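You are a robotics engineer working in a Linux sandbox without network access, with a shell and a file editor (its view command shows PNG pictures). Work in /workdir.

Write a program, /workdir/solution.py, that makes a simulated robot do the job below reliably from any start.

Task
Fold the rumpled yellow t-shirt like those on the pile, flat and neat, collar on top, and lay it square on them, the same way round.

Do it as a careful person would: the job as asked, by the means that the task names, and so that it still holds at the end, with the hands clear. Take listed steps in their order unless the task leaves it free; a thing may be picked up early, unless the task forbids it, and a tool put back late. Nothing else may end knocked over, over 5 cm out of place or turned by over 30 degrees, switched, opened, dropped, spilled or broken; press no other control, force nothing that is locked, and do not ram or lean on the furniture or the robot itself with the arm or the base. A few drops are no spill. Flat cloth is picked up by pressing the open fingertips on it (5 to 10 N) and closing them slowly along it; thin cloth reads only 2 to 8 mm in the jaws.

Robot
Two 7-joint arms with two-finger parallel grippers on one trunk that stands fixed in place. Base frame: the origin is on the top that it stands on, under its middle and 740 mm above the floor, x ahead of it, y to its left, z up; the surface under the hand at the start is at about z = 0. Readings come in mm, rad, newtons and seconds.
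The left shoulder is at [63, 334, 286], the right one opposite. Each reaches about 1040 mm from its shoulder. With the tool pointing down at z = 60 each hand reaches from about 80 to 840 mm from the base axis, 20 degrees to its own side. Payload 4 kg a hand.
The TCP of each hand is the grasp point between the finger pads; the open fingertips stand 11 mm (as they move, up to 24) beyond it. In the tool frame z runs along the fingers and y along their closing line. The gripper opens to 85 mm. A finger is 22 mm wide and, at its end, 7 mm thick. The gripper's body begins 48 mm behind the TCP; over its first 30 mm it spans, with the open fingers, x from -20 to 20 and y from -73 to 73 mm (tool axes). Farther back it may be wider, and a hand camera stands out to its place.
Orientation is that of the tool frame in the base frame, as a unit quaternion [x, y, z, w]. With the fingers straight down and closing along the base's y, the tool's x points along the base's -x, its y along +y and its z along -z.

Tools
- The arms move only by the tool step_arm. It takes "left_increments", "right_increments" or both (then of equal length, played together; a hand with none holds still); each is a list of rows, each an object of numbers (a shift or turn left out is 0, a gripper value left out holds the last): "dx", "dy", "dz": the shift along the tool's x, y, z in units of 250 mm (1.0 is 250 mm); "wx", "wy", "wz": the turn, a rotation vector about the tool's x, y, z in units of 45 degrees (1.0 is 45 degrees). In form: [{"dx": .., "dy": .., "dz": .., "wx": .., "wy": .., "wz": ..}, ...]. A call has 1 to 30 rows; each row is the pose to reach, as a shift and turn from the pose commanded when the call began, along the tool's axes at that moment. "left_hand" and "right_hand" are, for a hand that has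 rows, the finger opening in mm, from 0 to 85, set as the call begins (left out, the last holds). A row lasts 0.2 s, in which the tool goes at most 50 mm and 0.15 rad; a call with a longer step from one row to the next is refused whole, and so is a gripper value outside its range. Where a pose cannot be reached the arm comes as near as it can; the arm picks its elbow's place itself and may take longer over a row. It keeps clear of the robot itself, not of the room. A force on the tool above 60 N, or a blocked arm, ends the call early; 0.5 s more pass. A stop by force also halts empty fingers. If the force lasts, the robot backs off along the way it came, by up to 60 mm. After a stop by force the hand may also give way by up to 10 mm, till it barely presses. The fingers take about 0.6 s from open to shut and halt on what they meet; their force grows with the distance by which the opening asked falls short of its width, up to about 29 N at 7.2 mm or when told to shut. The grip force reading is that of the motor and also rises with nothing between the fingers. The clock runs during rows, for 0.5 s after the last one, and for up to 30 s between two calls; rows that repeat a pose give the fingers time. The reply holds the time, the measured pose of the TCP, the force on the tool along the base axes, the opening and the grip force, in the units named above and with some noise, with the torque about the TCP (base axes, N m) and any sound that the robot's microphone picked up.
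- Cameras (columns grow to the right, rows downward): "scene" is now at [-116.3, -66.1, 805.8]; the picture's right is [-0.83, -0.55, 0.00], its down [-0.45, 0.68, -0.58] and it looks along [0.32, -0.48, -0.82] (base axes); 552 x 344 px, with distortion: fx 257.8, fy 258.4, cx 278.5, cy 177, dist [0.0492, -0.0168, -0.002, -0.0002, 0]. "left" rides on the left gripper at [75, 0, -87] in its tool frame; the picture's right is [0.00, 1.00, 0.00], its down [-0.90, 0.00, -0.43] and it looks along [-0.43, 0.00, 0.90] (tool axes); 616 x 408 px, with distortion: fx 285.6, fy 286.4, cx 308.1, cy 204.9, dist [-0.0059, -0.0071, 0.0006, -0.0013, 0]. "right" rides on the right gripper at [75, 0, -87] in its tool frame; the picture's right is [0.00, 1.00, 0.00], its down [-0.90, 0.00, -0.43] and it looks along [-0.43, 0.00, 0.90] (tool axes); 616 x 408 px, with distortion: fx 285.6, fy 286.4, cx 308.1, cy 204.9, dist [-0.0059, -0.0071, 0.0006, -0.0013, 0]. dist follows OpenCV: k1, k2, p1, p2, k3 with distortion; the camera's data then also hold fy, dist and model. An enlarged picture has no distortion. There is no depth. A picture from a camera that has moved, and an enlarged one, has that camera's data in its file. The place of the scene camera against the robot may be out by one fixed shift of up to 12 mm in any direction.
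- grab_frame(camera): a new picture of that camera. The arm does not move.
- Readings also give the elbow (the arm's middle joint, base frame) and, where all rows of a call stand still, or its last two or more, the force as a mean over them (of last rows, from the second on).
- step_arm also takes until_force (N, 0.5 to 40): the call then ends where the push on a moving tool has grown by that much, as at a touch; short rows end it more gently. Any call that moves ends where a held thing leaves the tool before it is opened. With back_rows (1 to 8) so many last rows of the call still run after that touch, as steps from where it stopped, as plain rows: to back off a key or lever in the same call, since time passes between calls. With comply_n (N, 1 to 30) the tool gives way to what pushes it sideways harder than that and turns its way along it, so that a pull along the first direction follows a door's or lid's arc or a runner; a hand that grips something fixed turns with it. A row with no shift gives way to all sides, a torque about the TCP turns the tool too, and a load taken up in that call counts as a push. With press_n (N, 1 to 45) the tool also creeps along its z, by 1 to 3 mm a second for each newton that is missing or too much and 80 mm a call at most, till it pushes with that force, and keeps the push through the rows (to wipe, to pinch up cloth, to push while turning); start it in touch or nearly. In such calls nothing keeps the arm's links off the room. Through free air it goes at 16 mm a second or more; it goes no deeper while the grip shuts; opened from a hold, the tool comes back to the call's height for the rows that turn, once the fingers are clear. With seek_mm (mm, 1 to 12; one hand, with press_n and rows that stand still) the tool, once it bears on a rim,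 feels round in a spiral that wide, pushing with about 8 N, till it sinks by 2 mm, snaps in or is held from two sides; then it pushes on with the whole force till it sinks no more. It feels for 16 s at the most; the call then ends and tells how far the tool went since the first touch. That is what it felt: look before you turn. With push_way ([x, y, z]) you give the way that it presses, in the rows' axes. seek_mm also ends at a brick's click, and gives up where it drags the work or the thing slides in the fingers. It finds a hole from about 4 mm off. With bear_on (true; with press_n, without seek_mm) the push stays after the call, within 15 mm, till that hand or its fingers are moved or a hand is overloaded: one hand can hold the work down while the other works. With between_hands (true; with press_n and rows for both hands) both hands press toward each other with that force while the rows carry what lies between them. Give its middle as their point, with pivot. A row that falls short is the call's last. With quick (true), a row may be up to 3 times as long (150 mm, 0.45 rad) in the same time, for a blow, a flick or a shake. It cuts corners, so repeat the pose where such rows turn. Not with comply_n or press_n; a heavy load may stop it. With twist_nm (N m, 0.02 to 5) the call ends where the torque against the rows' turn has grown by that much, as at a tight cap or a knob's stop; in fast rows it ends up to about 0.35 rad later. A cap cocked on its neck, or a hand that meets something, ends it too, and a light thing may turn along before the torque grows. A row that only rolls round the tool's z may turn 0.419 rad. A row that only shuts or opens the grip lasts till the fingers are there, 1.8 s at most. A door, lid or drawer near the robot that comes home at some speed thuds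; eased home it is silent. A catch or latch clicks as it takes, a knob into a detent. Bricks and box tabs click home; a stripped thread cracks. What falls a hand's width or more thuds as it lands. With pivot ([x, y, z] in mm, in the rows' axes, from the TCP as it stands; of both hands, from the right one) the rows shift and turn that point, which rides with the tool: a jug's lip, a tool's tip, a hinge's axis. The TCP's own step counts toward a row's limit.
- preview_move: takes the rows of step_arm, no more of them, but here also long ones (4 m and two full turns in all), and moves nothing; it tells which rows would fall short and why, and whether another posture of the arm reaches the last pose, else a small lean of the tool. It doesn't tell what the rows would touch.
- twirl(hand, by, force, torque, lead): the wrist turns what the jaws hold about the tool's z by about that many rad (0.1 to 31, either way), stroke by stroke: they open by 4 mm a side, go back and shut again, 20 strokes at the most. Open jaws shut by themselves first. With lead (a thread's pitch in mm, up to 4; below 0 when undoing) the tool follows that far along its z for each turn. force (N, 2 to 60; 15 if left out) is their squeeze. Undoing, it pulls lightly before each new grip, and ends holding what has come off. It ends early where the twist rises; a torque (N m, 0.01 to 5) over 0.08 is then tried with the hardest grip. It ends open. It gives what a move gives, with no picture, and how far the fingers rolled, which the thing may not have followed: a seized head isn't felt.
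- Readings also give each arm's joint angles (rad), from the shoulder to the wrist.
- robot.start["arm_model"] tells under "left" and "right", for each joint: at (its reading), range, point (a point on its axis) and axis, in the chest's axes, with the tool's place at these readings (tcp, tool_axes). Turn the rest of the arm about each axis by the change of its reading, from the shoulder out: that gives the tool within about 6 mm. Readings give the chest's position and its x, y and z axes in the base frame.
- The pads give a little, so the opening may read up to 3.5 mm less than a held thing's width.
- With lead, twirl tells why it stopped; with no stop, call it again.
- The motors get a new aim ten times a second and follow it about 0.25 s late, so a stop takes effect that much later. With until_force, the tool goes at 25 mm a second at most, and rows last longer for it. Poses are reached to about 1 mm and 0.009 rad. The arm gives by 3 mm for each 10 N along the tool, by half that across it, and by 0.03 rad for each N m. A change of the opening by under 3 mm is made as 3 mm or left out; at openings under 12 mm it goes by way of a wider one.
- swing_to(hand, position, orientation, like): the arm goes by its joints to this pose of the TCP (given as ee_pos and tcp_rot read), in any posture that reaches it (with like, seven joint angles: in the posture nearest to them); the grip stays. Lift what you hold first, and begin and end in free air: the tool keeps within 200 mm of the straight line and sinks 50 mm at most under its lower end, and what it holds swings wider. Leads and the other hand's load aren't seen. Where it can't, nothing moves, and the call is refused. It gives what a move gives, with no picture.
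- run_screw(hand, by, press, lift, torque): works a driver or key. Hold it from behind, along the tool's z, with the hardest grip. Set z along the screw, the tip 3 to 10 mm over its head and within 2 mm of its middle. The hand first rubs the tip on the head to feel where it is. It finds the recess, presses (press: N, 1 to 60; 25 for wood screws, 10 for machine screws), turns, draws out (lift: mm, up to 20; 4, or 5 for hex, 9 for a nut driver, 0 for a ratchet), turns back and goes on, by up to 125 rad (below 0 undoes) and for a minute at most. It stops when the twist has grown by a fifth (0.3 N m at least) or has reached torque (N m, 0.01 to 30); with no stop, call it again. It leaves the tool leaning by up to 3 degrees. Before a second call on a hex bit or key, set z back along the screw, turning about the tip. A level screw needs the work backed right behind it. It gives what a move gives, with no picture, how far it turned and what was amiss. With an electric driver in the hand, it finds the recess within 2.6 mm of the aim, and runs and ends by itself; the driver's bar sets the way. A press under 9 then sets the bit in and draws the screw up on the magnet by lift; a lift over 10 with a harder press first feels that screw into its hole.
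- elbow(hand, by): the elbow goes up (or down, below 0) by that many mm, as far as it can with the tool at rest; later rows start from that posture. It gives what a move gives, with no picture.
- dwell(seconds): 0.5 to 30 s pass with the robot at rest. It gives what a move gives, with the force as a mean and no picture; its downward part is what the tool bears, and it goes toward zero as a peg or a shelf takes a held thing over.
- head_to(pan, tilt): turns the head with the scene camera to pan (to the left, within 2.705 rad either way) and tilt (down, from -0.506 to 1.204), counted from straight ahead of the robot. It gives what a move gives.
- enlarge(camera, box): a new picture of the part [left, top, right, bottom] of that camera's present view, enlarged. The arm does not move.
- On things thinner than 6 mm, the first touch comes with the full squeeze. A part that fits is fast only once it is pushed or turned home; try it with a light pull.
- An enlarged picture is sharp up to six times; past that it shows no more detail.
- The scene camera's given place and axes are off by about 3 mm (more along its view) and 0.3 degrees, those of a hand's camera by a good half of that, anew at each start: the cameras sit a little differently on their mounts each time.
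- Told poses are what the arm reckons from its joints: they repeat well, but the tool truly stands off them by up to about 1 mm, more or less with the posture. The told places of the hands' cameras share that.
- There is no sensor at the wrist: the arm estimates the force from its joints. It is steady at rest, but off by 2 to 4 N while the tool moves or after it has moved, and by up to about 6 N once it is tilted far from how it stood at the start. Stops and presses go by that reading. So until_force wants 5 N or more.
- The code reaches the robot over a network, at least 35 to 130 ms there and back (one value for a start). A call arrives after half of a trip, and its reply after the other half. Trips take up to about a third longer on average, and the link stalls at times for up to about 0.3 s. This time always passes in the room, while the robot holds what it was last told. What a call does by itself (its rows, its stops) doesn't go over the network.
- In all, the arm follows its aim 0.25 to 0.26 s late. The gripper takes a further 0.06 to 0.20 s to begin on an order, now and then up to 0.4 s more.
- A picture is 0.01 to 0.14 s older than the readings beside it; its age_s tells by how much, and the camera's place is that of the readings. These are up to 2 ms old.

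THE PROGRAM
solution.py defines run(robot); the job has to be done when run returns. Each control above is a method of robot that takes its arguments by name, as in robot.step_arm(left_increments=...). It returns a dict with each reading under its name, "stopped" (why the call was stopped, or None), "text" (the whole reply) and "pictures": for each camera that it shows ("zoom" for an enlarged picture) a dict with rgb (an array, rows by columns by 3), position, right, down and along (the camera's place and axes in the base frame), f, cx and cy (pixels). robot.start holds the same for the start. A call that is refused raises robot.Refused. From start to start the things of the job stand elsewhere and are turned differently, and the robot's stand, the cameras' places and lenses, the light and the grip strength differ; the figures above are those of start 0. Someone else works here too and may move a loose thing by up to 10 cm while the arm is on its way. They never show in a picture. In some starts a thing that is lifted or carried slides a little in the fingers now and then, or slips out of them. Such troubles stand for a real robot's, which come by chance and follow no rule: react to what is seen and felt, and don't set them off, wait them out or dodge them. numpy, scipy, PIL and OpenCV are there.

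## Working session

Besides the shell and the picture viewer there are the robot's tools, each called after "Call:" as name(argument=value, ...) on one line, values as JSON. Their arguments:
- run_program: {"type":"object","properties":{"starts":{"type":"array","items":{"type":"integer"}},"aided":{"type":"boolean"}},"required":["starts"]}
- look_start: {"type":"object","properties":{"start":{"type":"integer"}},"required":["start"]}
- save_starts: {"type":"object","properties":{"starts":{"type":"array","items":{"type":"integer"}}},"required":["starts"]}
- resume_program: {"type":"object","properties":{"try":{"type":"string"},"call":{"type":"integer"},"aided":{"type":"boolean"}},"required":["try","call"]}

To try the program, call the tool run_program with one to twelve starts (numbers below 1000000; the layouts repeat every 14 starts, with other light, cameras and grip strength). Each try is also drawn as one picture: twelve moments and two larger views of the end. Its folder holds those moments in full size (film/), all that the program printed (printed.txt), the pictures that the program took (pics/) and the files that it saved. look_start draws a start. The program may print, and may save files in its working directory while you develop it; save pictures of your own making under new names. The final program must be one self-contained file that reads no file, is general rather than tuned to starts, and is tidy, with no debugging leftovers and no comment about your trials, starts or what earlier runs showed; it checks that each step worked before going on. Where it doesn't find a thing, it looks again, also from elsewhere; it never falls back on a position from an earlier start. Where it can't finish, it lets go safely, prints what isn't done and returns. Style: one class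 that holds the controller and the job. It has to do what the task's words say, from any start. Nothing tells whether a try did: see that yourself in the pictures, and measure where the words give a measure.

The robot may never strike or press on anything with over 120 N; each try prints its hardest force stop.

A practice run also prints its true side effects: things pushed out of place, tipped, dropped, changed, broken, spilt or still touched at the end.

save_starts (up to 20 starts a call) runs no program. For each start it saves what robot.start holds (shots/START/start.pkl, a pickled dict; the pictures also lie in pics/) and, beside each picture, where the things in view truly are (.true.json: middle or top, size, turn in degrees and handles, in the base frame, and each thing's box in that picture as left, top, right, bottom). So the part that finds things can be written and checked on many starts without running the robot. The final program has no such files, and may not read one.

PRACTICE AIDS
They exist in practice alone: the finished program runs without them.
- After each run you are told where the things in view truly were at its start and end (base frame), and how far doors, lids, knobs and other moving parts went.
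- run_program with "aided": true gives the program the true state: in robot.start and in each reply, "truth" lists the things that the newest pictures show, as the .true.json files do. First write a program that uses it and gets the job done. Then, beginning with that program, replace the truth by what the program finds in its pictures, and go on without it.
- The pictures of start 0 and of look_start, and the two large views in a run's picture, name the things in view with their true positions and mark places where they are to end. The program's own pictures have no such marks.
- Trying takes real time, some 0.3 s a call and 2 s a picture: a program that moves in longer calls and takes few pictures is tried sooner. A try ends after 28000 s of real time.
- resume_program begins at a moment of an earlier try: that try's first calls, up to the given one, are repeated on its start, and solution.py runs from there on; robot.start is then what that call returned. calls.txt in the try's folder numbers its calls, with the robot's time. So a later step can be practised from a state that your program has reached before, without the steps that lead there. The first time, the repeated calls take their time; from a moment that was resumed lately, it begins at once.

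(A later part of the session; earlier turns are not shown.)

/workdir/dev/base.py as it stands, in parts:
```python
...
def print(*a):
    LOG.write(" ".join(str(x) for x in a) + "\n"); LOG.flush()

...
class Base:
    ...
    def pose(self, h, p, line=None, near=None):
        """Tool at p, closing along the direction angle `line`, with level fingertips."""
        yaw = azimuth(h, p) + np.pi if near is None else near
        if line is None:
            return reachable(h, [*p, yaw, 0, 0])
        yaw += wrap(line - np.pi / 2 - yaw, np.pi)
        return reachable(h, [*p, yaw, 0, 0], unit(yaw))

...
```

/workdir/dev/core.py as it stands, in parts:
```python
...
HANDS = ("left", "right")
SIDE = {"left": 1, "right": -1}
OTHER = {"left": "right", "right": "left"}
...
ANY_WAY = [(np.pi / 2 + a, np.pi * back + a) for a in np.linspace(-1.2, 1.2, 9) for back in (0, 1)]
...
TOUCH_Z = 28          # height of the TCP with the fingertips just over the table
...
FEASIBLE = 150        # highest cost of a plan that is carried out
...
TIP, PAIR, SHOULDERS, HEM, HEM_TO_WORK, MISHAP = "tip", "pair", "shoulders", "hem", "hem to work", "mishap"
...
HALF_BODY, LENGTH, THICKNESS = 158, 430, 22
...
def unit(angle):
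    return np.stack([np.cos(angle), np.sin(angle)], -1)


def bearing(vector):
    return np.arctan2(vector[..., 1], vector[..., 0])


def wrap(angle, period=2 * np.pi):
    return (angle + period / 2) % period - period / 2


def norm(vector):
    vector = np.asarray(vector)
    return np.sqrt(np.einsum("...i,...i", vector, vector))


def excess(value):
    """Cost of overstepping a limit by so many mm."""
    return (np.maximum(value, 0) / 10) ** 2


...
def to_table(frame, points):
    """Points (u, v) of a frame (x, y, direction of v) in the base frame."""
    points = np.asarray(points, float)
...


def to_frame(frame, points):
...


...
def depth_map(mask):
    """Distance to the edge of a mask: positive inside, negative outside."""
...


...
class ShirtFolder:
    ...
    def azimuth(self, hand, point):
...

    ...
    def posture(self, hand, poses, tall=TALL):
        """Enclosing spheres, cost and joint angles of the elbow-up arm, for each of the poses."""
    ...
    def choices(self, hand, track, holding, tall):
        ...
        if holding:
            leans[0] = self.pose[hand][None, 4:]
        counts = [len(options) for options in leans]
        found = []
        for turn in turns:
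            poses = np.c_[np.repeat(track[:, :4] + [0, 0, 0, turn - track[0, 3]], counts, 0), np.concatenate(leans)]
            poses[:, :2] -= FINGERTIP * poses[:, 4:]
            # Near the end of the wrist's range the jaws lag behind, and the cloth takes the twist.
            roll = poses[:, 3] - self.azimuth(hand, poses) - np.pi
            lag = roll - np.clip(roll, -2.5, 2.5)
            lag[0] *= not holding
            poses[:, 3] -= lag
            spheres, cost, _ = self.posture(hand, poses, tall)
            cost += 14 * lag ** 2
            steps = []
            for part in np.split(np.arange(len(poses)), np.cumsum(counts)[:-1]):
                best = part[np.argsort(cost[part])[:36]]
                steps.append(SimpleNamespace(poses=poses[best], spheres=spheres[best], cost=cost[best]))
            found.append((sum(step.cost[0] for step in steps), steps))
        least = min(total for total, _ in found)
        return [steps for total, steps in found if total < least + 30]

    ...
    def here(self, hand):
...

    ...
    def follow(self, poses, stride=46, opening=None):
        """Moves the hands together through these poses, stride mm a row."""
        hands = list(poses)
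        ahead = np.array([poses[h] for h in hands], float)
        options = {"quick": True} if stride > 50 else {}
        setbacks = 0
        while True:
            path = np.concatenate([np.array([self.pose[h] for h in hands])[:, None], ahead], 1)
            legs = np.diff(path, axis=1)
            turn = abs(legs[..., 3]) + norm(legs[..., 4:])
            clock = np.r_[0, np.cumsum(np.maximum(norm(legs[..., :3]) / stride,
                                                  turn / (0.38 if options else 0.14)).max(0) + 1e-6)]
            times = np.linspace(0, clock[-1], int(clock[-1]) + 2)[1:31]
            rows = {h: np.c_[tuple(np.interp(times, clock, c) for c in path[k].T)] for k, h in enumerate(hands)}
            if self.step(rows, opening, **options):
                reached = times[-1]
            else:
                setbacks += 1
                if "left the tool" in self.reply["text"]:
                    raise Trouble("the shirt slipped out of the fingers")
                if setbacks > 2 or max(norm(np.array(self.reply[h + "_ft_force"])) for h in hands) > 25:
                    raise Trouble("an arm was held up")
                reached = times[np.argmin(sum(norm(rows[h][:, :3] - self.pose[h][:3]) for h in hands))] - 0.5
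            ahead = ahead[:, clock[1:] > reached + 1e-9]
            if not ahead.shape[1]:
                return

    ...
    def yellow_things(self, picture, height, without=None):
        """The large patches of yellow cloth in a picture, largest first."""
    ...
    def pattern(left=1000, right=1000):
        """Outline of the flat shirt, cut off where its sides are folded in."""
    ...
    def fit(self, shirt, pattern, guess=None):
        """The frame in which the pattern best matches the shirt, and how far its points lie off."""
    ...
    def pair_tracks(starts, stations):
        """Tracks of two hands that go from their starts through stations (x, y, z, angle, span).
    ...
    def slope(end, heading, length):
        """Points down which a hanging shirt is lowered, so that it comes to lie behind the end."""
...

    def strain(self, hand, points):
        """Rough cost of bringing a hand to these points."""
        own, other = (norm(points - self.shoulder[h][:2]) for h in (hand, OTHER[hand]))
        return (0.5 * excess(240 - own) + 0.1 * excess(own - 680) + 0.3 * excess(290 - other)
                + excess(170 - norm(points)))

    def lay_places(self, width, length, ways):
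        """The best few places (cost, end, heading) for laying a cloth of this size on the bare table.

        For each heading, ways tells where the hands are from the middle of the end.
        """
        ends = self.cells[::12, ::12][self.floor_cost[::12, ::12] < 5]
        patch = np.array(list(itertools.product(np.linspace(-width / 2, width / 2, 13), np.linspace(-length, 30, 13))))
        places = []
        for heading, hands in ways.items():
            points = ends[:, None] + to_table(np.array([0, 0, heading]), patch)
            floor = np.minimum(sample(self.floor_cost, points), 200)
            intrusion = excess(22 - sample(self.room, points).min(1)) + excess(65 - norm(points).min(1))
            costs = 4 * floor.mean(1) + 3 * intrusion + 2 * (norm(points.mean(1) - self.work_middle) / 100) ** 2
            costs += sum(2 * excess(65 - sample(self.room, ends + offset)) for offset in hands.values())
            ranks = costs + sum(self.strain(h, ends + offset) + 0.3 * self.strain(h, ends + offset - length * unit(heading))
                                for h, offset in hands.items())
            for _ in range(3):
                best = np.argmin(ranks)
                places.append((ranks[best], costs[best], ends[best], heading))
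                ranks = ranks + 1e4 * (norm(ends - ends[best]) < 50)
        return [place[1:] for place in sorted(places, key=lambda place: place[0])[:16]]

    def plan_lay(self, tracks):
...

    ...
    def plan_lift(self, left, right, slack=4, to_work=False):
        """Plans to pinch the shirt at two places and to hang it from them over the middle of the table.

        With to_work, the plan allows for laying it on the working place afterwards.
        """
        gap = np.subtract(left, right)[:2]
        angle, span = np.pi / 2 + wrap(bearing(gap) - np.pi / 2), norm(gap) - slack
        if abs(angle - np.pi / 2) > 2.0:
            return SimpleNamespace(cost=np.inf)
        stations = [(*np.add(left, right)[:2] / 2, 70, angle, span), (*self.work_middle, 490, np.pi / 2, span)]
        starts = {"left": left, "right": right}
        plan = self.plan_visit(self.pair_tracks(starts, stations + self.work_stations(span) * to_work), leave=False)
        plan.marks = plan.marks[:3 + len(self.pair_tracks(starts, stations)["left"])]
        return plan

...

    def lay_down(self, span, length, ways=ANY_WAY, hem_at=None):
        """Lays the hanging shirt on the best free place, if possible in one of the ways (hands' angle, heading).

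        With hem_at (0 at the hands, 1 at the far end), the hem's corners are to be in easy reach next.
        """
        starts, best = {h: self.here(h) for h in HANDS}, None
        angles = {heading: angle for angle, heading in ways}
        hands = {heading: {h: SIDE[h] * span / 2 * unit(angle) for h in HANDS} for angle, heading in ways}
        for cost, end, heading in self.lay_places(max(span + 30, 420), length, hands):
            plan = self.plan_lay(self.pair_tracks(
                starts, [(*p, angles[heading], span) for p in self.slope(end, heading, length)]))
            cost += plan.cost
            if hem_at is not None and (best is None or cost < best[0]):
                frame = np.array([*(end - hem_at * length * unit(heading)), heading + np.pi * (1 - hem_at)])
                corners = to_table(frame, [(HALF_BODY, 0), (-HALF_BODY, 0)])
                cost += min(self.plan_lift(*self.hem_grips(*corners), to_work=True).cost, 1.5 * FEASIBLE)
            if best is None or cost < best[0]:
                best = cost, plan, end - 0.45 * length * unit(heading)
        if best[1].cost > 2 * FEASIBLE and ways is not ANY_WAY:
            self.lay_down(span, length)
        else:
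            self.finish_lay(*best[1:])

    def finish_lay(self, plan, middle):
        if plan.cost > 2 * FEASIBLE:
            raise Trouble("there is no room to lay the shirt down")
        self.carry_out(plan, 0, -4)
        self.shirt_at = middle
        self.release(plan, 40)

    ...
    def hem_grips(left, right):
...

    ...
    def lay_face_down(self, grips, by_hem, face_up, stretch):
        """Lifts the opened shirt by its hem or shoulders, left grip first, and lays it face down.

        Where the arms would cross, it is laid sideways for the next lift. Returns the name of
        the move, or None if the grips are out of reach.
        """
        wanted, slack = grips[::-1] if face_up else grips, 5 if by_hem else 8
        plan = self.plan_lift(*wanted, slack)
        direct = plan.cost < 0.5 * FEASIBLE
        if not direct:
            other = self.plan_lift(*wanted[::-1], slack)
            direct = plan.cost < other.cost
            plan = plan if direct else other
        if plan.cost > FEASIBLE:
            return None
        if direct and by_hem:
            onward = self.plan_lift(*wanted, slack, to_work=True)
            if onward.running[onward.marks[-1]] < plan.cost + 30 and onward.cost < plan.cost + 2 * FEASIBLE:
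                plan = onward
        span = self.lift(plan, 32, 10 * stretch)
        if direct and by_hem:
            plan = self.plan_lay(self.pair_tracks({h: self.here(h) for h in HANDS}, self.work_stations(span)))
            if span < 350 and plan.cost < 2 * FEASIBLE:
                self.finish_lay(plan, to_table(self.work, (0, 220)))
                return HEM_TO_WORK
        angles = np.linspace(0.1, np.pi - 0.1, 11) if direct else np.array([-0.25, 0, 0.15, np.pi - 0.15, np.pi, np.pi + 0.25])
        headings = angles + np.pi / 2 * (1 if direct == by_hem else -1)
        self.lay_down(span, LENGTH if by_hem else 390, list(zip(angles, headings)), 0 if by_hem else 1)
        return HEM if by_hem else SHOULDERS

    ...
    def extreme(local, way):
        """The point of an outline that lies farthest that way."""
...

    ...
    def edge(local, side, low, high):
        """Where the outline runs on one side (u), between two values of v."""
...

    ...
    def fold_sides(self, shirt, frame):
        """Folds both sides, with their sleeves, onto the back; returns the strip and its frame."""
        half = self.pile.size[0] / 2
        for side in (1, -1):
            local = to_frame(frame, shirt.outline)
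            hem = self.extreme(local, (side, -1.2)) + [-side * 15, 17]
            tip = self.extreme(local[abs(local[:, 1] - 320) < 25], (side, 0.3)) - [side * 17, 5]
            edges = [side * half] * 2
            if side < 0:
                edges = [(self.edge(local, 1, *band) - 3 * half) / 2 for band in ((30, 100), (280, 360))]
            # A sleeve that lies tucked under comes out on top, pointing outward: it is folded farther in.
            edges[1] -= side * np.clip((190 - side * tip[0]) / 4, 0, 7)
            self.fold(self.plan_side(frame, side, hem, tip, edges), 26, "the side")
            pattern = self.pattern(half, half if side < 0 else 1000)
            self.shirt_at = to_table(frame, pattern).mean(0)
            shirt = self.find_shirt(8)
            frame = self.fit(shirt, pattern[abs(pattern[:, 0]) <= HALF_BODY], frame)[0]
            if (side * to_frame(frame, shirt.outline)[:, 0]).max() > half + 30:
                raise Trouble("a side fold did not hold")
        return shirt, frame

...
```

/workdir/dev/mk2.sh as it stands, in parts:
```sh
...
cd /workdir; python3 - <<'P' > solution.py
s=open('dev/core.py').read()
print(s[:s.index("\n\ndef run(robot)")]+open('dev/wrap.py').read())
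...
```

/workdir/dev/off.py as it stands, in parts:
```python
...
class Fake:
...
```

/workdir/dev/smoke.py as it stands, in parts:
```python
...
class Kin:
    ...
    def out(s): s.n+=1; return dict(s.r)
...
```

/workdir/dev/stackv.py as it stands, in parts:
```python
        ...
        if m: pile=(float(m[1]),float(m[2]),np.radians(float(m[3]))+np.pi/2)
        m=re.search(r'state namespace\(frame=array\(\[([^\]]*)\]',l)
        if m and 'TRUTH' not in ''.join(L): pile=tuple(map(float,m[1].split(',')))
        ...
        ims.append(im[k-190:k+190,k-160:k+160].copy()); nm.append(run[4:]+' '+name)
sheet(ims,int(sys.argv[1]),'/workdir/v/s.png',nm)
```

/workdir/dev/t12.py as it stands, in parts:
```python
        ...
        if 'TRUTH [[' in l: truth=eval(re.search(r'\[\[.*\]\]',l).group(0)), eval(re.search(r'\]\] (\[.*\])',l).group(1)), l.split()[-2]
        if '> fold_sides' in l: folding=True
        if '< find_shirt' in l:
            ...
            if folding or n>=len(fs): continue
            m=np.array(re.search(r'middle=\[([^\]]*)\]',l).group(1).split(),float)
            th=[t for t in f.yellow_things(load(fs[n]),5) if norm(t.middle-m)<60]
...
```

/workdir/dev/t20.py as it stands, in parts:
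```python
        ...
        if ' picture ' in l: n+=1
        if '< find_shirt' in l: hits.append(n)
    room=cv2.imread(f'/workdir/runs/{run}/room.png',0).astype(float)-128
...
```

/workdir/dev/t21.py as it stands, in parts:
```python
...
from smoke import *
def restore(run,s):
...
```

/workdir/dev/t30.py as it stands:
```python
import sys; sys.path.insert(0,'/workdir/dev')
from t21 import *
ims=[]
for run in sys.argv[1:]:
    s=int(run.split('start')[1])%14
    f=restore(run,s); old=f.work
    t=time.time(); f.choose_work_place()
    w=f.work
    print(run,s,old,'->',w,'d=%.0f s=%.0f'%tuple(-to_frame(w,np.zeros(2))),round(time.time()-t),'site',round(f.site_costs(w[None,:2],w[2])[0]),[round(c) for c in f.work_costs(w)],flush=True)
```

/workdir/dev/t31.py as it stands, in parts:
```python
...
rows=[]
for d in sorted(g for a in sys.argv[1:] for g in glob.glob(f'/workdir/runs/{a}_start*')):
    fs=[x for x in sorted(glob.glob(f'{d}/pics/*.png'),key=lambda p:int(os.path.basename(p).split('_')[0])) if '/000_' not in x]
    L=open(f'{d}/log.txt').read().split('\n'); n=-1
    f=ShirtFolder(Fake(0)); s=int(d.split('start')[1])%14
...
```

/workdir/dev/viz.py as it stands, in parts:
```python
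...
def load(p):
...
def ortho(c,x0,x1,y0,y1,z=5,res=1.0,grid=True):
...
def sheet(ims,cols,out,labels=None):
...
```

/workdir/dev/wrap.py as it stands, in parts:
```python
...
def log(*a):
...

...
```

```bash
cd /workdir; export OMP_NUM_THREADS=1; python3 - <<'P'
s=open('dev/core.py').read()
def rep(a,b):
    global s
    assert s.count(a)==1,(s.count(a),a)
    s=s.replace(a,b)
rep("""            roll = poses[:, 3] - self.azimuth(hand, poses) - np.pi
            lag = roll - np.clip(roll, -2.5, 2.5)
            lag[0] *= not holding
            poses[:, 3] -= lag
            spheres, cost, _ = self.posture(hand, poses, tall)
            cost += 14 * lag ** 2
""","""            spheres, cost, joints = self.posture(hand, poses, tall)
            lag = -SIDE[hand] * (joints[:, 6] - np.clip(joints[:, 6], -2.6, 2.6))
            lag[0] *= not holding
            if lag.any():
                poses[:, 3] -= lag
                spheres[lag != 0], cost[lag != 0], _ = self.posture(hand, poses[lag != 0], tall)
                cost += 14 * lag ** 2
""")
rep("""                if "left the tool" in self.reply["text"]:
""","""                if "left the tool" in self.reply["text"] and min(self.reply[h + "_width"] for h in hands) < 18:
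""")
rep("""        own, other = (norm(points - self.shoulder[h][:2]) for h in (hand, OTHER[hand]))
        return (0.5 * excess(240 - own) + 0.1 * excess(own - 680) + 0.3 * excess(290 - other)
                + excess(170 - norm(points)))
""","""        own, other = (norm(points - self.shoulder[h][:2]) for h in (hand, OTHER[hand]))
        return (0.5 * excess(240 - own) + 0.1 * excess(own - 680) + 0.3 * excess(290 - other)
                + excess(170 - norm(points)) + 10 * excess(125 - np.minimum(own, other)))
""")
rep("""            ranks = costs + sum(self.strain(h, ends + offset) + 0.3 * self.strain(h, ends + offset - length * unit(heading))
                                for h, offset in hands.items())
""","""            ranks = costs + sum(weight * self.strain(h, ends + offset - back * length * unit(heading))
                                for h, offset in hands.items() for back, weight in ((0, 1), (0.35, 0.3), (0.7, 0.3)))
""")
a=s.index("    def lay_down(self"); b=s.index("    def finish_lay")
s=s[:a]+'''    def lay_options(self, span, length, ways):
        """Plans to lay the hanging shirt on a free place in one of the ways (hands' angle, heading)."""
        starts, angles = {h: self.here(h) for h in HANDS}, {heading: angle for angle, heading in ways}
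        hands = {heading: {h: SIDE[h] * span / 2 * unit(angle) for h in HANDS} for angle, heading in ways}
        for cost, end, heading in self.lay_places(max(span + 30, 420), length, hands):
            plan = self.plan_lay(self.pair_tracks(
                starts, [(*p, angles[heading], span) for p in self.slope(end, heading, length)]))
            yield cost + plan.cost, plan, end, heading

    def lay_down(self, span, length):
        _, plan, end, heading = min(self.lay_options(span, length, ANY_WAY), key=lambda option: option[0])
        self.finish_lay(plan, end - 0.45 * length * unit(heading))

    def lay_for_hem(self, span, by_hem, ways):
        """Lays the shirt so that its hem can be lifted next: face down in one of the ways, or else face up."""
        length, least, best = LENGTH if by_hem else 390, np.inf, None
        for face_up in (False, True):
            for cost, plan, end, heading in self.lay_options(span, length, [(a, b + np.pi * face_up) for a, b in ways]):
                if cost < least and plan.cost < 2 * FEASIBLE:
                    frame = np.array([*end, heading + np.pi] if by_hem else [*(end - 350 * unit(heading)), heading])
                    grips = self.hem_grips(*to_table(frame, [(HALF_BODY, 0), (-HALF_BODY, 0)]))
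                    cost += min(self.plan_lift(*grips[::-1 if face_up else 1], to_work=True).cost, 2.5 * FEASIBLE)
                    if cost < least:
                        least, best = cost, (plan, end - 0.45 * length * unit(heading))
            if least < FEASIBLE:
                break
        if best:
            self.finish_lay(*best)
        else:
            self.lay_down(span, length)

'''+s[b:]
rep("""        angles = np.linspace(0.1, np.pi - 0.1, 11) if direct else np.array([-0.25, 0, 0.15, np.pi - 0.15, np.pi, np.pi + 0.25])
""","""        sideways = np.array([-0.25, 0, 0.17, 0.34])
        angles = np.linspace(0.1, np.pi - 0.1, 11) if direct else np.r_[sideways, np.pi - sideways]
""")
rep("self.lay_down(span, LENGTH if by_hem else 390, list(zip(angles, headings)), 0 if by_hem else 1)","self.lay_for_hem(span, by_hem, list(zip(angles, headings)))")
open('dev/core.py','w').write(s)
P
cat > dev/t34.py <<'P'
"""Ideal-cloth walk: from random flat states, how many lifts to the work place."""
import sys; sys.path.insert(0,'/workdir/dev')
from t21 import *
run=sys.argv[1]; s=int(run.split('start')[1])%14; N=int(sys.argv[2])
L=open(f'/workdir/runs/{run}/log.txt').read()
rnd=np.random.default_rng(0)
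f0=restore(run,s)
def grips(f,fr,hem):
    if hem: return f.hem_grips(*to_table(fr,[(155,0),(-155,0)]))
    return [(*to_table(fr,(s*135,360)),TOUCH_Z,fr[2]+s*0.45) for s in (1,-1)]
cases=[eval(m) for r in sys.argv[3:] or [run] for m in re.findall(r'> lay_face_down \((\(\(.*\)\), \w+, \w+, \w+)\)',open(f'/workdir/runs/{r}/log.txt').read())]
for a in cases[:N]:
    g,hem,upf=list(a[0]),a[1],a[2]; txt=f"{np.round(np.array(g)[:,:2]).astype(int).tolist()} {'up' if upf else 'dn'}"; t=time.time()
    fr=None
    for it in range(6):
        f=restore(run,s); out={}
        def lift(plan,o,st):
            out['lift']=plan.cost; f.pose={h:p[plan.marks[-1]] for h,p in plan.poses.items()}
            out['leftfirst']=norm(plan.poses['left'][plan.marks[3]][:2]-g[0][:2])<60
            return norm((f.pose['left']-f.pose['right'])[:2])
        def fin(plan,mid): out.update(lay=plan.cost,L=plan.poses['left'][plan.marks[-4]][:2],R=plan.poses['right'][plan.marks[-4]][:2],mid=mid)
        f.lift=lift; f.finish_lay=fin
        r=f.lay_face_down(g,hem,upf,False)
        if r is None:
            txt+=f" {'hem' if hem else 'sh'}:X"
            if fr is None or not hem: break
            hem=False; g=grips(f,fr,False); continue
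        end=(out['L']+out['R'])/2; ang=bearing(out['L']-out['R']); hd=ang+np.pi/2*np.sign((end-out['mid'])@unit(ang+np.pi/2))
        fr=np.array([*(end+10*unit(hd)),hd+np.pi] if hem else [*(end-345*unit(hd)),hd])+rnd.normal(0,1,3)*[6,6,0.03]
        first=out['L'] if out['leftfirst'] else out['R']
        if to_frame(fr,first)[0]<0: upf=not upf
        txt+=f" | {r}({out['lift']:.0f},{out['lay']:.0f}) {np.round(end).astype(int)} h{wrap(hd):.1f} {'up' if upf else 'dn'}"
        if r==HEM_TO_WORK: break
        hem=True; g=grips(f,fr,True)
    print(txt,f'[{time.time()-t:.0f}s]',flush=True)
P
python3 dev/t34.py 039_start88 50 039_start88 039_start60 039_start74
```

```text
[[130, 173], [100, -113]] dn | hem to work(27,20) [159 202] h1.9 dn [0s]
[[295, 257], [31, 150]] up | hem to work(26,19) [160 203] h2.0 dn [0s]
[[316, -179], [61, -87]] up | shoulders(5,27) [ 184 -181] h-1.7 up | hem to work(39,21) [160 203] h2.0 dn [3s]
[[47, 96], [39, -134]] dn | hem to work(93,128) [165 200] h2.0 dn [0s]
[[376, 130], [364, -142]] dn | shoulders(8,39) [184 174] h1.7 up | hem to work(50,21) [160 203] h2.0 dn [3s]
[[72, 50], [-20, -210]] dn | hem to work(52,17) [160 203] h2.0 dn [0s]
[[418, 104], [213, 220]] dn | hem(128,172) [ 162 -205] h-1.8 up | hem to work(31,21) [160 203] h2.0 dn [2s]
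[[404, 1], [322, 252]] dn | hem(13,143) [184 176] h1.7 up | hem to work(29,21) [160 203] h2.0 dn [2s]
[[311, -169], [205, 80]] dn | shoulders(6,33) [ 230 -180] h-1.6 dn | hem to work(24,21) [160 203] h2.0 dn [2s]
[[360, 229], [70, 210]] dn | hem(119,187) [212 220] h1.8 up | hem to work(40,21) [160 203] h2.0 dn [2s]
[[364, 231], [189, 271]] dn | hem(104,69) [ 230 -182] h-1.6 up | hem to work(54,21) [160 203] h2.0 dn [3s]
[[408, -4], [307, 274]] dn | hem(17,196) [210 218] h1.8 up | hem to work(37,21) [160 203] h2.0 dn [2s]
[[412, 180], [159, 224]] dn hem:X [0s]
[[373, -167], [109, -113]] dn | shoulders(9,26) [ 184 -181] h-1.7 up | hem to work(35,21) [160 203] h2.0 dn [3s]
[[126, 181], [86, -101]] dn | hem to work(28,19) [159 202] h1.9 dn [0s]
[[315, 251], [45, 156]] up | hem to work(28,20) [160 203] h2.0 dn [0s]
[[83, 185], [347, 249]] dn | shoulders(17,32) [ 185 -181] h-1.7 up | hem to work(35,21) [160 203] h2.0 dn [3s]
[[26, 147], [52, -115]] dn | hem to work(83,143) [165 200] h2.0 dn [0s]
[[200, -59], [418, -138]] dn | hem(76,97) [185 174] h1.8 up | hem to work(30,21) [160 203] h2.0 dn [2s]
[[303, 245], [67, 145]] up | hem to work(25,17) [160 202] h2.0 dn [0s]
[[114, 123], [80, -151]] dn | hem to work(24,17) [160 203] h2.0 dn [0s]
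[[318, 261], [41, 158]] dn | hem to work(22,22) [162 203] h2.0 dn [0s]
[[413, -78], [163, -179]] dn | shoulders(64,38) [184 174] h1.7 up | hem to work(50,21) [160 203] h2.0 dn [3s]
[[305, 260], [37, 157]] dn | hem to work(21,20) [160 203] h2.0 dn [0s]
[[305, 257], [29, 159]] dn | hem to work(22,21) [160 203] h2.0 dn [0s]
[[405, -82], [151, -173]] dn | shoulders(43,39) [184 174] h1.7 up | hem to work(48,21) [159 202] h1.9 dn [3s]
[[307, 255], [31, 157]] dn | hem to work(22,21) [160 203] h2.0 dn [0s]
[[404, -86], [149, -175]] dn | shoulders(42,38) [184 174] h1.7 up | hem to work(41,21) [160 203] h2.0 dn [3s]
[[310, 252], [32, 157]] dn | hem to work(22,22) [162 203] h2.0 dn [0s]
[[126, 155], [100, -121]] dn | hem to work(23,17) [160 203] h2.0 dn [0s]
[[292, 263], [23, 150]] up | hem to work(27,21) [160 203] h2.0 dn [0s]
[[323, -144], [203, 98]] up | shoulders(5,27) [ 184 -181] h-1.7 up | hem to work(49,21) [160 203] h2.0 dn [3s]
[[187, 181], [135, -116]] dn | hem to work(26,24) [162 203] h2.0 dn [0s]
[[362, 166], [374, -104]] dn | shoulders(5,27) [ 184 -181] h-1.7 up | hem to work(39,21) [160 203] h2.0 dn [3s]
[[397, 203], [161, 77]] dn | hem to work(79,17) [160 203] h2.0 dn [0s]
[[281, 259], [17, 142]] dn | hem to work(23,21) [159 202] h1.9 dn [0s]
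[[397, -62], [151, -175]] dn | shoulders(22,27) [ 185 -181] h-1.7 up | hem to work(42,21) [160 203] h2.0 dn [3s]
[[386, 108], [380, -162]] dn | shoulders(9,28) [374 -16] h0.0 dn | hem to work(115,156) [165 199] h2.0 dn [3s]
[[81, 87], [347, 135]] dn | shoulders(7,27) [ 184 -181] h-1.7 up | hem to work(39,21) [160 203] h2.0 dn [3s]
[[211, 174], [195, -140]] dn | hem to work(28,28) [162 203] h2.0 dn [0s]
[[380, 158], [380, -114]] up | shoulders(15,22) [232 173] h1.6 dn | hem to work(22,21) [160 203] h2.0 dn [2s]
[[361, 192], [79, 197]] dn | hem(82,233) [ 162 -205] h-1.8 up | hem to work(32,21) [160 203] h2.0 dn [2s]
[[409, -156], [409, 126]] up | hem to work(124,19) [160 203] h2.0 dn [0s]
```

```bash
cd /workdir; export OMP_NUM_THREADS=1; cat > dev/t35.py <<'P'
import sys; sys.path.insert(0,'/workdir/dev')
from t21 import *
def show(f,p,n):
    c={h:f.posture(h,p.poses[h]) for h in HANDS}
    print(n,p.cost); d=np.diff(np.r_[0,p.running]); k=d>4
    print(np.c_[np.arange(len(d)),p.poses['left'],c['left'][1],c['left'][2][:,6],p.poses['right'],c['right'][1],c['right'][2][:,6],d][k])
for g in ([[404,1],[322,252]],[[361,192],[79,197]],[[47,96],[39,-134]]):
    f=restore('039_start88',4)
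    def lift(plan,o,st):
        show(f,plan,'lift'); f.pose={h:p[plan.marks[-1]] for h,p in plan.poses.items()}
        return norm((f.pose['left']-f.pose['right'])[:2])
    f.lift=lift; f.finish_lay=lambda p,m: show(f,p,'lay')
    g=np.array(g,float); line=bearing(g[0]-g[1])+np.pi/2
    f.lay_face_down([(*p,28,line) for p in g],True,False,False)
P
python3 dev/t35.py
```

```text
lift 12.774705229642121
[[  8.   322.43 250.67  28.     5.03  -0.02   0.07   0.01  -2.45 402.26   6.32  28.     5.03   0.09  -0.27   5.56   0.76   5.84]]
lay 143.62065345546418
[[   4.    360.14 -112.78  486.67    3.78    0.15   -0.15    0.14   -1.62  151.88 -269.85  486.67    3.78    0.15    0.     15.04   -0.23   15.44]
 [   5.    373.16 -184.55  485.83    3.55    0.15   -0.3     0.34   -1.42  144.37 -289.49  485.83    3.55    0.      0.     46.7    -0.04   47.58]
 [   6.    386.18 -256.31  485.      3.31    0.15   -0.45    0.67   -1.21  133.86 -309.14  485.      3.31    0.      0.     69.31   -0.1    70.26]]
lift 81.86300076126862
[[  8.    90.2  196.8  108.     3.12  -0.56   0.01   3.83  -0.2  362.4  191.98 108.     3.12  -0.07   0.    15.69  -1.01  23.52]
 [  9.    91.6  196.78  28.     3.12  -0.63   0.01   3.06   0.12 363.8  191.95  28.     3.12  -0.14   0.    25.02  -0.93  38.47]
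 [ 10.    87.5  190.96  70.     3.12  -0.3    0.3    0.54  -0.87 355.5  186.04  70.     3.12   0.15   0.3    1.25  -1.01   7.46]]
lay 233.17327685204256
[[   4.    131.65  254.2   486.67    2.5     0.     -0.15   24.84    0.18  354.37   83.43  486.67    2.5     0.      0.15    0.07   -1.57   24.9 ]
 [   5.    116.32  264.93  485.83    2.74    0.      0.     55.36   -0.45  361.21  156.11  485.83    2.74    0.15    0.15    0.14   -1.43   56.03]
 [   6.    100.99  278.66  485.      2.97    0.      0.     97.21   -0.72  368.04  225.79  485.      2.97    0.3     0.3     0.54   -1.27   98.29]
 [  11.     61.22  -31.93  186.      2.97   -0.6     0.45    7.49   -0.93  325.27  -69.8   186.      2.97   -0.15    0.      0.67   -0.81   10.55]
 [  14.     27.47 -178.56   32.      2.97   -0.3    -0.3     7.45   -0.27  297.53 -231.44   32.      2.97   -0.15    0.      0.07   -0.38    7.78]
 [  15.     27.47 -175.56  112.      2.97   -0.3    -0.45    5.45   -0.09  294.53 -231.44  112.      2.97    0.      0.      0.     -0.57    5.99]
 [  16.     27.47 -172.56  206.5     2.97   -0.3    -0.6     3.96   -0.15  294.53 -231.44  206.5     2.97    0.      0.      0.     -0.57    4.23]]
lift 93.11054394376548
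[[   5.     47.     96.    108.      4.12    0.     -0.      0.     -2.6    39.1  -131.2   108.      2.17   -0.     -0.14    0.4    -2.6    12.21]
 [   6.     46.95   94.6    28.      4.12    0.      0.07    7.33   -2.6    39.1  -131.2    28.      2.12   -0.     -0.14   28.88   -2.6    45.35]]
lay 127.43886706630737
[[  16.    266.67  242.75  301.      3.52    0.      0.      0.     -0.78   64.7   149.17  301.      0.96   -0.6     0.6     2.16   -2.6     6.85]
 [  17.    269.16  241.7   395.5     3.52    0.      0.      0.     -0.78   64.7   149.17  395.5     1.26   -0.6     0.6     2.16   -2.6    12.89]
 [  18.    268.64  240.66  490.      3.52    0.15    0.      0.07   -0.86   61.7   146.17  490.      1.45   -0.45    0.75    2.29   -2.6    19.23]
 [  19.    256.35  245.83  506.67    3.52    0.15    0.      0.07   -0.87   63.13   45.77  506.67    1.37   -0.45    0.75    2.29   -2.6    16.14]
 [  20.    241.06  251.01  523.33    3.52    0.3     0.      0.27   -1.03   64.56  -54.62  523.33    1.18   -0.45    0.75    2.29   -2.6    11.88]
 [  21.    228.78  256.19  540.      3.52    0.3     0.      0.3    -1.05   59.99 -146.02  540.      1.77   -0.15    0.3     0.42   -2.6    31.25]]
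```

```bash
cd /workdir; export OMP_NUM_THREADS=1; python3 dev/t34.py 039_start57 50 039_start57 039_start62 039_start64 039_start66; python3 dev/t34.py 039_start58 50 039_start58 039_start59 039_start61 039_start63; python3 dev/t30.py 039_start57 039_start58 039_start63 039_start67 039_start60 039_start74 039_start88
```

```text
[[276, -143], [506, -153]] dn | hem to work(29,12) [193 202] h2.0 dn [0s]
[[492, -149], [510, 123]] up | hem to work(47,7) [193 203] h2.0 dn [0s]
[[57, 134], [325, 138]] dn | shoulders(12,10) [468   8] h0.0 dn | hem to work(13,8) [195 203] h2.0 dn [2s]
[[344, -59], [527, 152]] dn | hem(79,22) [230 173] h1.8 dn | hem to work(8,8) [195 203] h2.0 dn [1s]
[[146, 101], [232, -174]] dn | hem to work(9,8) [195 203] h2.0 dn [0s]
[[314, 271], [66, 142]] up | hem(2,24) [ 230 -157] h-1.8 dn | hem to work(8,8) [195 203] h2.0 dn [2s]
[[103, -147], [366, -195]] dn | hem to work(8,7) [193 203] h2.0 dn [0s]
[[388, -156], [315, 104]] up | shoulders(4,4) [470   8] h0.0 dn | hem to work(15,8) [193 202] h2.0 dn [2s]
[[129, 177], [112, -90]] dn | hem to work(15,7) [192 202] h2.0 dn [0s]
[[360, 247], [88, 144]] dn | hem to work(8,8) [195 203] h2.0 dn [0s]
[[131, 150], [193, -132]] dn | hem to work(13,8) [195 203] h2.0 dn [0s]
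[[325, 233], [55, 124]] up | hem to work(17,8) [195 203] h2.0 dn [0s]
[[174, 163], [437, 97]] dn | shoulders(7,10) [468   8] h0.0 dn | hem to work(13,8) [195 203] h2.0 dn [2s]
[[423, 146], [131, 108]] dn | hem to work(9,8) [195 203] h2.0 dn [0s]
[[191, -78], [368, -277]] dn | hem to work(7,7) [193 203] h2.0 dn [0s]
[[259, 284], [36, 118]] dn | hem to work(11,8) [192 202] h2.0 dn [0s]
[[481, 4], [257, -145]] dn | shoulders(3,4) [468   8] h0.0 dn | hem to work(15,8) [193 202] h2.0 dn [2s]
[[130, 150], [117, -142]] dn | hem to work(14,8) [195 203] h2.0 dn [0s]
[[255, -73], [486, -203]] dn | hem to work(8,7) [193 203] h2.0 dn [0s]
[[282, 286], [36, 119]] up | hem(5,38) [ 230 -158] h-1.8 dn | hem to work(8,8) [195 203] h2.0 dn [2s]
[[182, 175], [446, 120]] dn | shoulders(7,9) [470   8] h0.0 dn | hem to work(14,8) [193 202] h2.0 dn [2s]
[[114, 148], [111, -140]] dn | hem to work(16,8) [193 202] h2.0 dn [0s]
[[551, 70], [295, -9]] dn | shoulders(6,10) [562 200] h0.3 dn | hem to work(20,14) [196  28] h-2.6 dn [2s]
[[675, 277], [602, 18]] dn | shoulders(27,8) [538 272] h0.6 dn | hem to work(16,14) [196  28] h-2.6 dn [2s]
[[130, 142], [332, -23]] dn | hem to work(16,18) [198  32] h-2.7 dn [0s]
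[[201, -70], [271, 190]] up | shoulders(6,7) [562 200] h0.3 dn | hem to work(20,14) [196  28] h-2.6 dn [2s]
[[675, 264], [579, 11]] dn | shoulders(19,8) [539 272] h0.6 dn | hem to work(16,14) [196  28] h-2.6 dn [2s]
[[156, 116], [351, -34]] dn | hem to work(15,16) [198  32] h-2.7 dn [0s]
[[144, 96], [351, -95]] dn | hem to work(31,13) [198  29] h-2.6 dn [0s]
[[149, 152], [280, -91]] dn | hem to work(19,14) [198  29] h-2.6 dn [0s]
[[211, -75], [259, 189]] up | shoulders(7,7) [562 200] h0.3 dn | hem to work(21,14) [196  28] h-2.6 dn [2s]
[[359, 378], [202, 153]] dn | hem to work(13,19) [199  29] h-2.7 dn [0s]
[[338, 342], [108, 180]] up | hem(21,22) [299 -38] h-1.8 dn | hem to work(15,14) [196  28] h-2.6 dn [2s]
[[220, 303], [486, 256]] dn | shoulders(42,8) [539 274] h0.6 dn | hem to work(17,14) [196  28] h-2.6 dn [2s]
[[132, 168], [335, -33]] dn | hem to work(16,14) [198  29] h-2.6 dn [0s]
039_start57 1 [186.   216.    -1.13] -> [186.   216.    -1.13] d=260 s=-116 20 site 21 [13, 12, 15, 13]
039_start58 2 [184.   24.    0.5] -> [184.   24.    0.5] d=-67 s=173 17 site 11 [26, 35, 4, 9]
039_start63 7 [182.    24.     0.56] -> [182.    24.     0.56] d=-76 s=167 15 site 14 [40, 39, 4, 10]
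039_start67 11 [262.   200.    -1.19] -> [262.   200.    -1.19] d=318 s=-88 15 site 9 [15, 13, 10, 9]
039_start60 4 [166.   216.    -1.25] -> [166.   216.    -1.25] d=226 s=-153 15 site 90 [148, 38, 137, 22]
039_start74 4 [152.   216.    -1.19] -> [152.   216.    -1.19] d=221 s=-144 25 site 114 [99, 41, 100, 25]
039_start88 4 [152.   216.    -1.19] -> [152.   216.    -1.19] d=221 s=-144 26 site 96 [95, 28, 80, 25]
```

```bash
cd /workdir; export OMP_NUM_THREADS=1; sed -i 's/if abs(angle - np.pi \/ 2) > 2.0:/if abs(angle - np.pi \/ 2) > 2.15:/' dev/core.py; cat > dev/t36.py <<'P'
import sys,re; sys.path.insert(0,'/workdir/dev')
from off import *
ims=[];nm=[]
for d in sorted(g for a in sys.argv[1:] for g in glob.glob(f'/workdir/runs/{a}_start*')):
    if not os.path.exists(d+'/log.txt'): continue
    fs=[x for x in sorted(glob.glob(f'{d}/pics/*.png'),key=lambda p:int(os.path.basename(p).split('_')[0])) if '/000_' not in x]
    L=open(f'{d}/log.txt').read().split('\n'); n=-1; side=None
    f=ShirtFolder(Fake(0)); wait=False
    for i,l in enumerate(L):
        if ' picture ' in l: n+=1
        if '> fold_sides' in l: fr=np.array(re.findall(r'\[([^\]]*)\]',l)[-1].split(),float); side=-1; sl=re.findall(r'sleeves=([-\d.]+)',''.join(L[:i]))[-1]
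        if '> fold (' in l and 'the side' in l: side=-side; wait=True
        if 'TROUBLE' in l: wait=False
        if '< find_shirt' in l and wait:
            wait=False; half=92.5
            mid=np.array(re.search(r'middle=\[([^\]]*)\]',l)[1].split(),float)
            th=f.yellow_things(load(fs[n]),8)
            if not th: continue
            sh=min(th,key=lambda t:norm(t.middle-mid)); sh.depth=depth_map(sh.mask)
            pat=f.pattern(half,half if side<0 else 1000); fr=f.fit(sh,pat[abs(pat[:,0])<=HALF_BODY],fr)[0]
            loc=to_frame(fr,sh.outline); u,v=f.extreme(loc,(side,0)); e=[side*f.edge(loc,side,*b) for b in ((30,100),(130,220),(280,360))]
            out=side*u-e[1]
            print(os.path.basename(d),side,'sleeves',sl,'max %.0f at v %.0f'%(side*u,v),'edges',np.round(e),'out %.0f'%out,'***' if out>14 else '')
            if out>12:
                im=ortho(load(fs[n]),mid[0]-280,mid[0]+280,mid[1]-280,mid[1]+280,z=8,res=1.5,grid=False); ims.append(im); nm.append(f'{os.path.basename(d)} {side} {out:.0f}')
if ims: sheet(ims,5,'/workdir/v/s.png',nm)
P
rm -f v/s.png; python3 dev/t36.py 033 034 035 039
```

```text
033_start15 1 sleeves 41.68 max 91 at v 185 edges [91. 91. 90.] out 1 
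033_start15 -1 sleeves 41.68 max 91 at v 203 edges [85. 90. 87.] out 1 
033_start16 1 sleeves 40.26 max 91 at v 277 edges [90. 89. 91.] out 2 
033_start16 -1 sleeves 40.26 max 92 at v 345 edges [86. 87. 91.] out 4 
033_start17 1 sleeves 53.40 max 101 at v 39 edges [97. 91. 90.] out 10 
033_start17 -1 sleeves 53.40 max 89 at v 75 edges [89. 85. 85.] out 3 
033_start19 1 sleeves 35.39 max 91 at v 283 edges [90. 88. 91.] out 2 
033_start19 -1 sleeves 35.39 max 90 at v 19 edges [87. 83. 83.] out 7 
033_start20 1 sleeves 38.01 max 92 at v 207 edges [92. 90. 91.] out 1 
033_start20 -1 sleeves 38.01 max 90 at v 47 edges [89. 87. 88.] out 3 
033_start21 1 sleeves 58.10 max 95 at v 21 edges [91. 88. 91.] out 7 
033_start21 -1 sleeves 58.10 max 90 at v 309 edges [89. 88. 84.] out 2 
034_start28 1 sleeves 47.75 max 92 at v 251 edges [90. 92. 91.] out 0 
034_start28 -1 sleeves 47.75 max 88 at v 129 edges [88. 88. 83.] out 0 
034_start29 1 sleeves 38.36 max 92 at v 279 edges [89. 91. 92.] out 1 
034_start29 -1 sleeves 38.36 max 90 at v 91 edges [89. 88. 83.] out 2 
034_start30 1 sleeves 46.34 max 93 at v 207 edges [89. 92. 89.] out 1 
034_start30 -1 sleeves 46.34 max 91 at v 186 edges [89. 85. 87.] out 6 
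034_start31 1 sleeves 57.80 max 91 at v 227 edges [90. 91. 90.] out 0 
034_start31 -1 sleeves 57.80 max 90 at v 392 edges [83. 85. 85.] out 5 
034_start35 1 sleeves 48.24 max 91 at v 211 edges [90. 91. 90.] out 0 
034_start35 -1 sleeves 48.24 max 87 at v 210 edges [86. 85. 85.] out 2 
034_start38 1 sleeves 54.11 max 92 at v 247 edges [91. 91. 92.] out 1 
034_start38 -1 sleeves 54.11 max 88 at v 203 edges [87. 88. 87.] out 0 
034_start39 1 sleeves 3.23 max 94 at v 391 edges [91. 92. 92.] out 2 
034_start39 -1 sleeves 3.23 max 88 at v 202 edges [86. 88. 86.] out -0 
034_start40 1 sleeves 39.62 max 91 at v 253 edges [90. 89. 91.] out 2 
034_start40 -1 sleeves 39.62 max 93 at v 355 edges [89. 88. 86.] out 5 
034_start41 1 sleeves 48.50 max 93 at v 147 edges [91. 91. 90.] out 2 
034_start41 -1 sleeves 48.50 max 89 at v 374 edges [82. 83. 86.] out 6 
035_start42 1 sleeves 39.80 max 92 at v 305 edges [85. 90. 91.] out 1 
035_start42 -1 sleeves 39.80 max 89 at v 158 edges [89. 88. 87.] out 1 
035_start43 1 sleeves 52.41 max 96 at v 103 edges [95. 94. 91.] out 2 
035_start43 -1 sleeves 52.41 max 88 at v 80 edges [87. 87. 82.] out 1 
035_start43 1 sleeves 37.28 max 91 at v 269 edges [88. 90. 91.] out 1 
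035_start43 -1 sleeves 37.28 max 89 at v 179 edges [85. 89. 86.] out 0 
035_start44 1 sleeves 37.75 max 92 at v 282 edges [91. 90. 92.] out 2 
035_start44 -1 sleeves 37.75 max 95 at v 397 edges [87. 85. 84.] out 10 
035_start44 1 sleeves 39.90 max 91 at v 243 edges [89. 91. 91.] out 0 
035_start44 -1 sleeves 39.90 max 94 at v 185 edges [92. 92. 92.] out 2 
035_start45 1 sleeves 52.09 max 94 at v 161 edges [90. 93. 90.] out 0 
035_start45 -1 sleeves 52.09 max 96 at v 9 edges [90. 89. 87.] out 7 
035_start45 1 sleeves 41.85 max 93 at v 160 edges [93. 88. 90.] out 6 
035_start45 -1 sleeves 41.85 max 91 at v 93 edges [91. 89. 85.] out 2 
035_start47 1 sleeves 59.99 max 92 at v 217 edges [88. 92. 90.] out -0 
035_start47 -1 sleeves 59.99 max 89 at v 393 edges [86. 86. 86.] out 3 
035_start48 1 sleeves 28.64 max 91 at v 242 edges [90. 91. 91.] out 0 
035_start48 -1 sleeves 28.64 max 92 at v 214 edges [88. 89. 82.] out 3 
035_start49 1 sleeves 40.46 max 92 at v 150 edges [92. 90. 91.] out 2 
035_start49 -1 sleeves 40.46 max 96 at v 21 edges [94. 90. 88.] out 6 
035_start49 1 sleeves 53.57 max 93 at v 172 edges [92. 91. 91.] out 1 
035_start49 -1 sleeves 53.57 max 90 at v 131 edges [90. 86. 86.] out 4 
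035_start50 1 sleeves 33.36 max 93 at v 249 edges [90. 92. 92.] out 1 
035_start50 -1 sleeves 33.36 max 87 at v 202 edges [84. 86. 86.] out 2 
035_start50 1 sleeves 51.54 max 92 at v 174 edges [91. 92. 91.] out 0 
035_start50 -1 sleeves 51.54 max 100 at v 329 edges [88. 95. 98.] out 5 
035_start51 1 sleeves 45.03 max 93 at v 196 edges [91. 93. 91.] out 0 
035_start51 -1 sleeves 45.03 max 87 at v 186 edges [86. 85. 85.] out 2 
035_start51 1 sleeves 54.14 max 92 at v 288 edges [90. 91. 90.] out 1 
035_start51 -1 sleeves 54.14 max 83 at v 25 edges [80. 72. 59.] out 10 
035_start52 1 sleeves 35.17 max 92 at v 374 edges [88. 88. 91.] out 4 
035_start52 -1 sleeves 35.17 max 88 at v 261 edges [85. 85. 87.] out 3 
035_start52 1 sleeves 34.16 max 95 at v 225 edges [85. 92. 92.] out 2 
035_start52 -1 sleeves 34.16 max 91 at v 42 edges [90. 80. 76.] out 11 
035_start53 1 sleeves 41.44 max 91 at v 314 edges [88. 90. 91.] out 1 
035_start53 -1 sleeves 41.44 max 90 at v 10 edges [87. 84. 85.] out 6 
035_start53 1 sleeves 53.60 max 93 at v 359 edges [91. 90. 92.] out 3 
035_start53 -1 sleeves 53.60 max 88 at v 273 edges [85. 87. 87.] out 1 
039_start57 1 sleeves 45.65 max 92 at v 241 edges [91. 91. 92.] out 1 
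039_start57 -1 sleeves 45.65 max 87 at v 171 edges [87. 86. 84.] out 1 
039_start58 1 sleeves 40.94 max 97 at v 6 edges [94. 88. 91.] out 8 
039_start58 -1 sleeves 40.94 max 92 at v 372 edges [84. 84. 89.] out 8 
039_start59 1 sleeves 36.85 max 98 at v 15 edges [92. 90. 90.] out 8 
039_start59 -1 sleeves 36.85 max 91 at v 183 edges [90. 91. 89.] out 0 
039_start59 1 sleeves 47.14 max 95 at v 406 edges [92. 87. 90.] out 8 
039_start59 -1 sleeves 47.14 max 92 at v 47 edges [91. 86. 83.] out 5 
039_start60 1 sleeves 68.22 max 93 at v 144 edges [92. 92. 90.] out 0 
039_start60 -1 sleeves 68.22 max 87 at v 85 edges [87. 82. 78.] out 5 
039_start61 1 sleeves 42.52 max 107 at v 10 edges [92. 89. 92.] out 18 ***
039_start61 -1 sleeves 42.52 max 93 at v 145 edges [89. 92. 90.] out 1 
039_start62 1 sleeves 49.64 max 91 at v 191 edges [90. 91. 91.] out 0 
039_start62 -1 sleeves 49.64 max 87 at v 258 edges [85. 87. 85.] out 0 
039_start63 1 sleeves 33.83 max 93 at v 357 edges [90. 90. 91.] out 3 
039_start63 -1 sleeves 33.83 max 89 at v 107 edges [88. 88. 85.] out 1 
039_start64 1 sleeves 37.40 max 91 at v 213 edges [91. 91. 91.] out 0 
039_start64 -1 sleeves 37.40 max 87 at v 149 edges [86. 87. 85.] out 0 
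039_start66 1 sleeves 47.60 max 91 at v 193 edges [91. 89. 90.] out 2 
039_start66 -1 sleeves 47.60 max 88 at v 38 edges [86. 82. 79.] out 6 
039_start66 1 sleeves 61.02 max 91 at v 214 edges [90. 92. 91.] out -0 
039_start66 -1 sleeves 61.02 max 91 at v 336 edges [85. 83. 85.] out 8 
039_start67 1 sleeves 33.85 max 91 at v 357 edges [88. 88. 91.] out 3 
039_start67 -1 sleeves 33.85 max 90 at v 68 edges [89. 85. 85.] out 5 
039_start67 1 sleeves 39.93 max 92 at v 319 edges [88. 90. 91.] out 2 
039_start67 -1 sleeves 39.93 max 90 at v 43 edges [90. 83. 78.] out 7 
039_start88 1 sleeves 40.41 max 125 at v 305 edges [ 88.  88. 114.] out 36 ***
```

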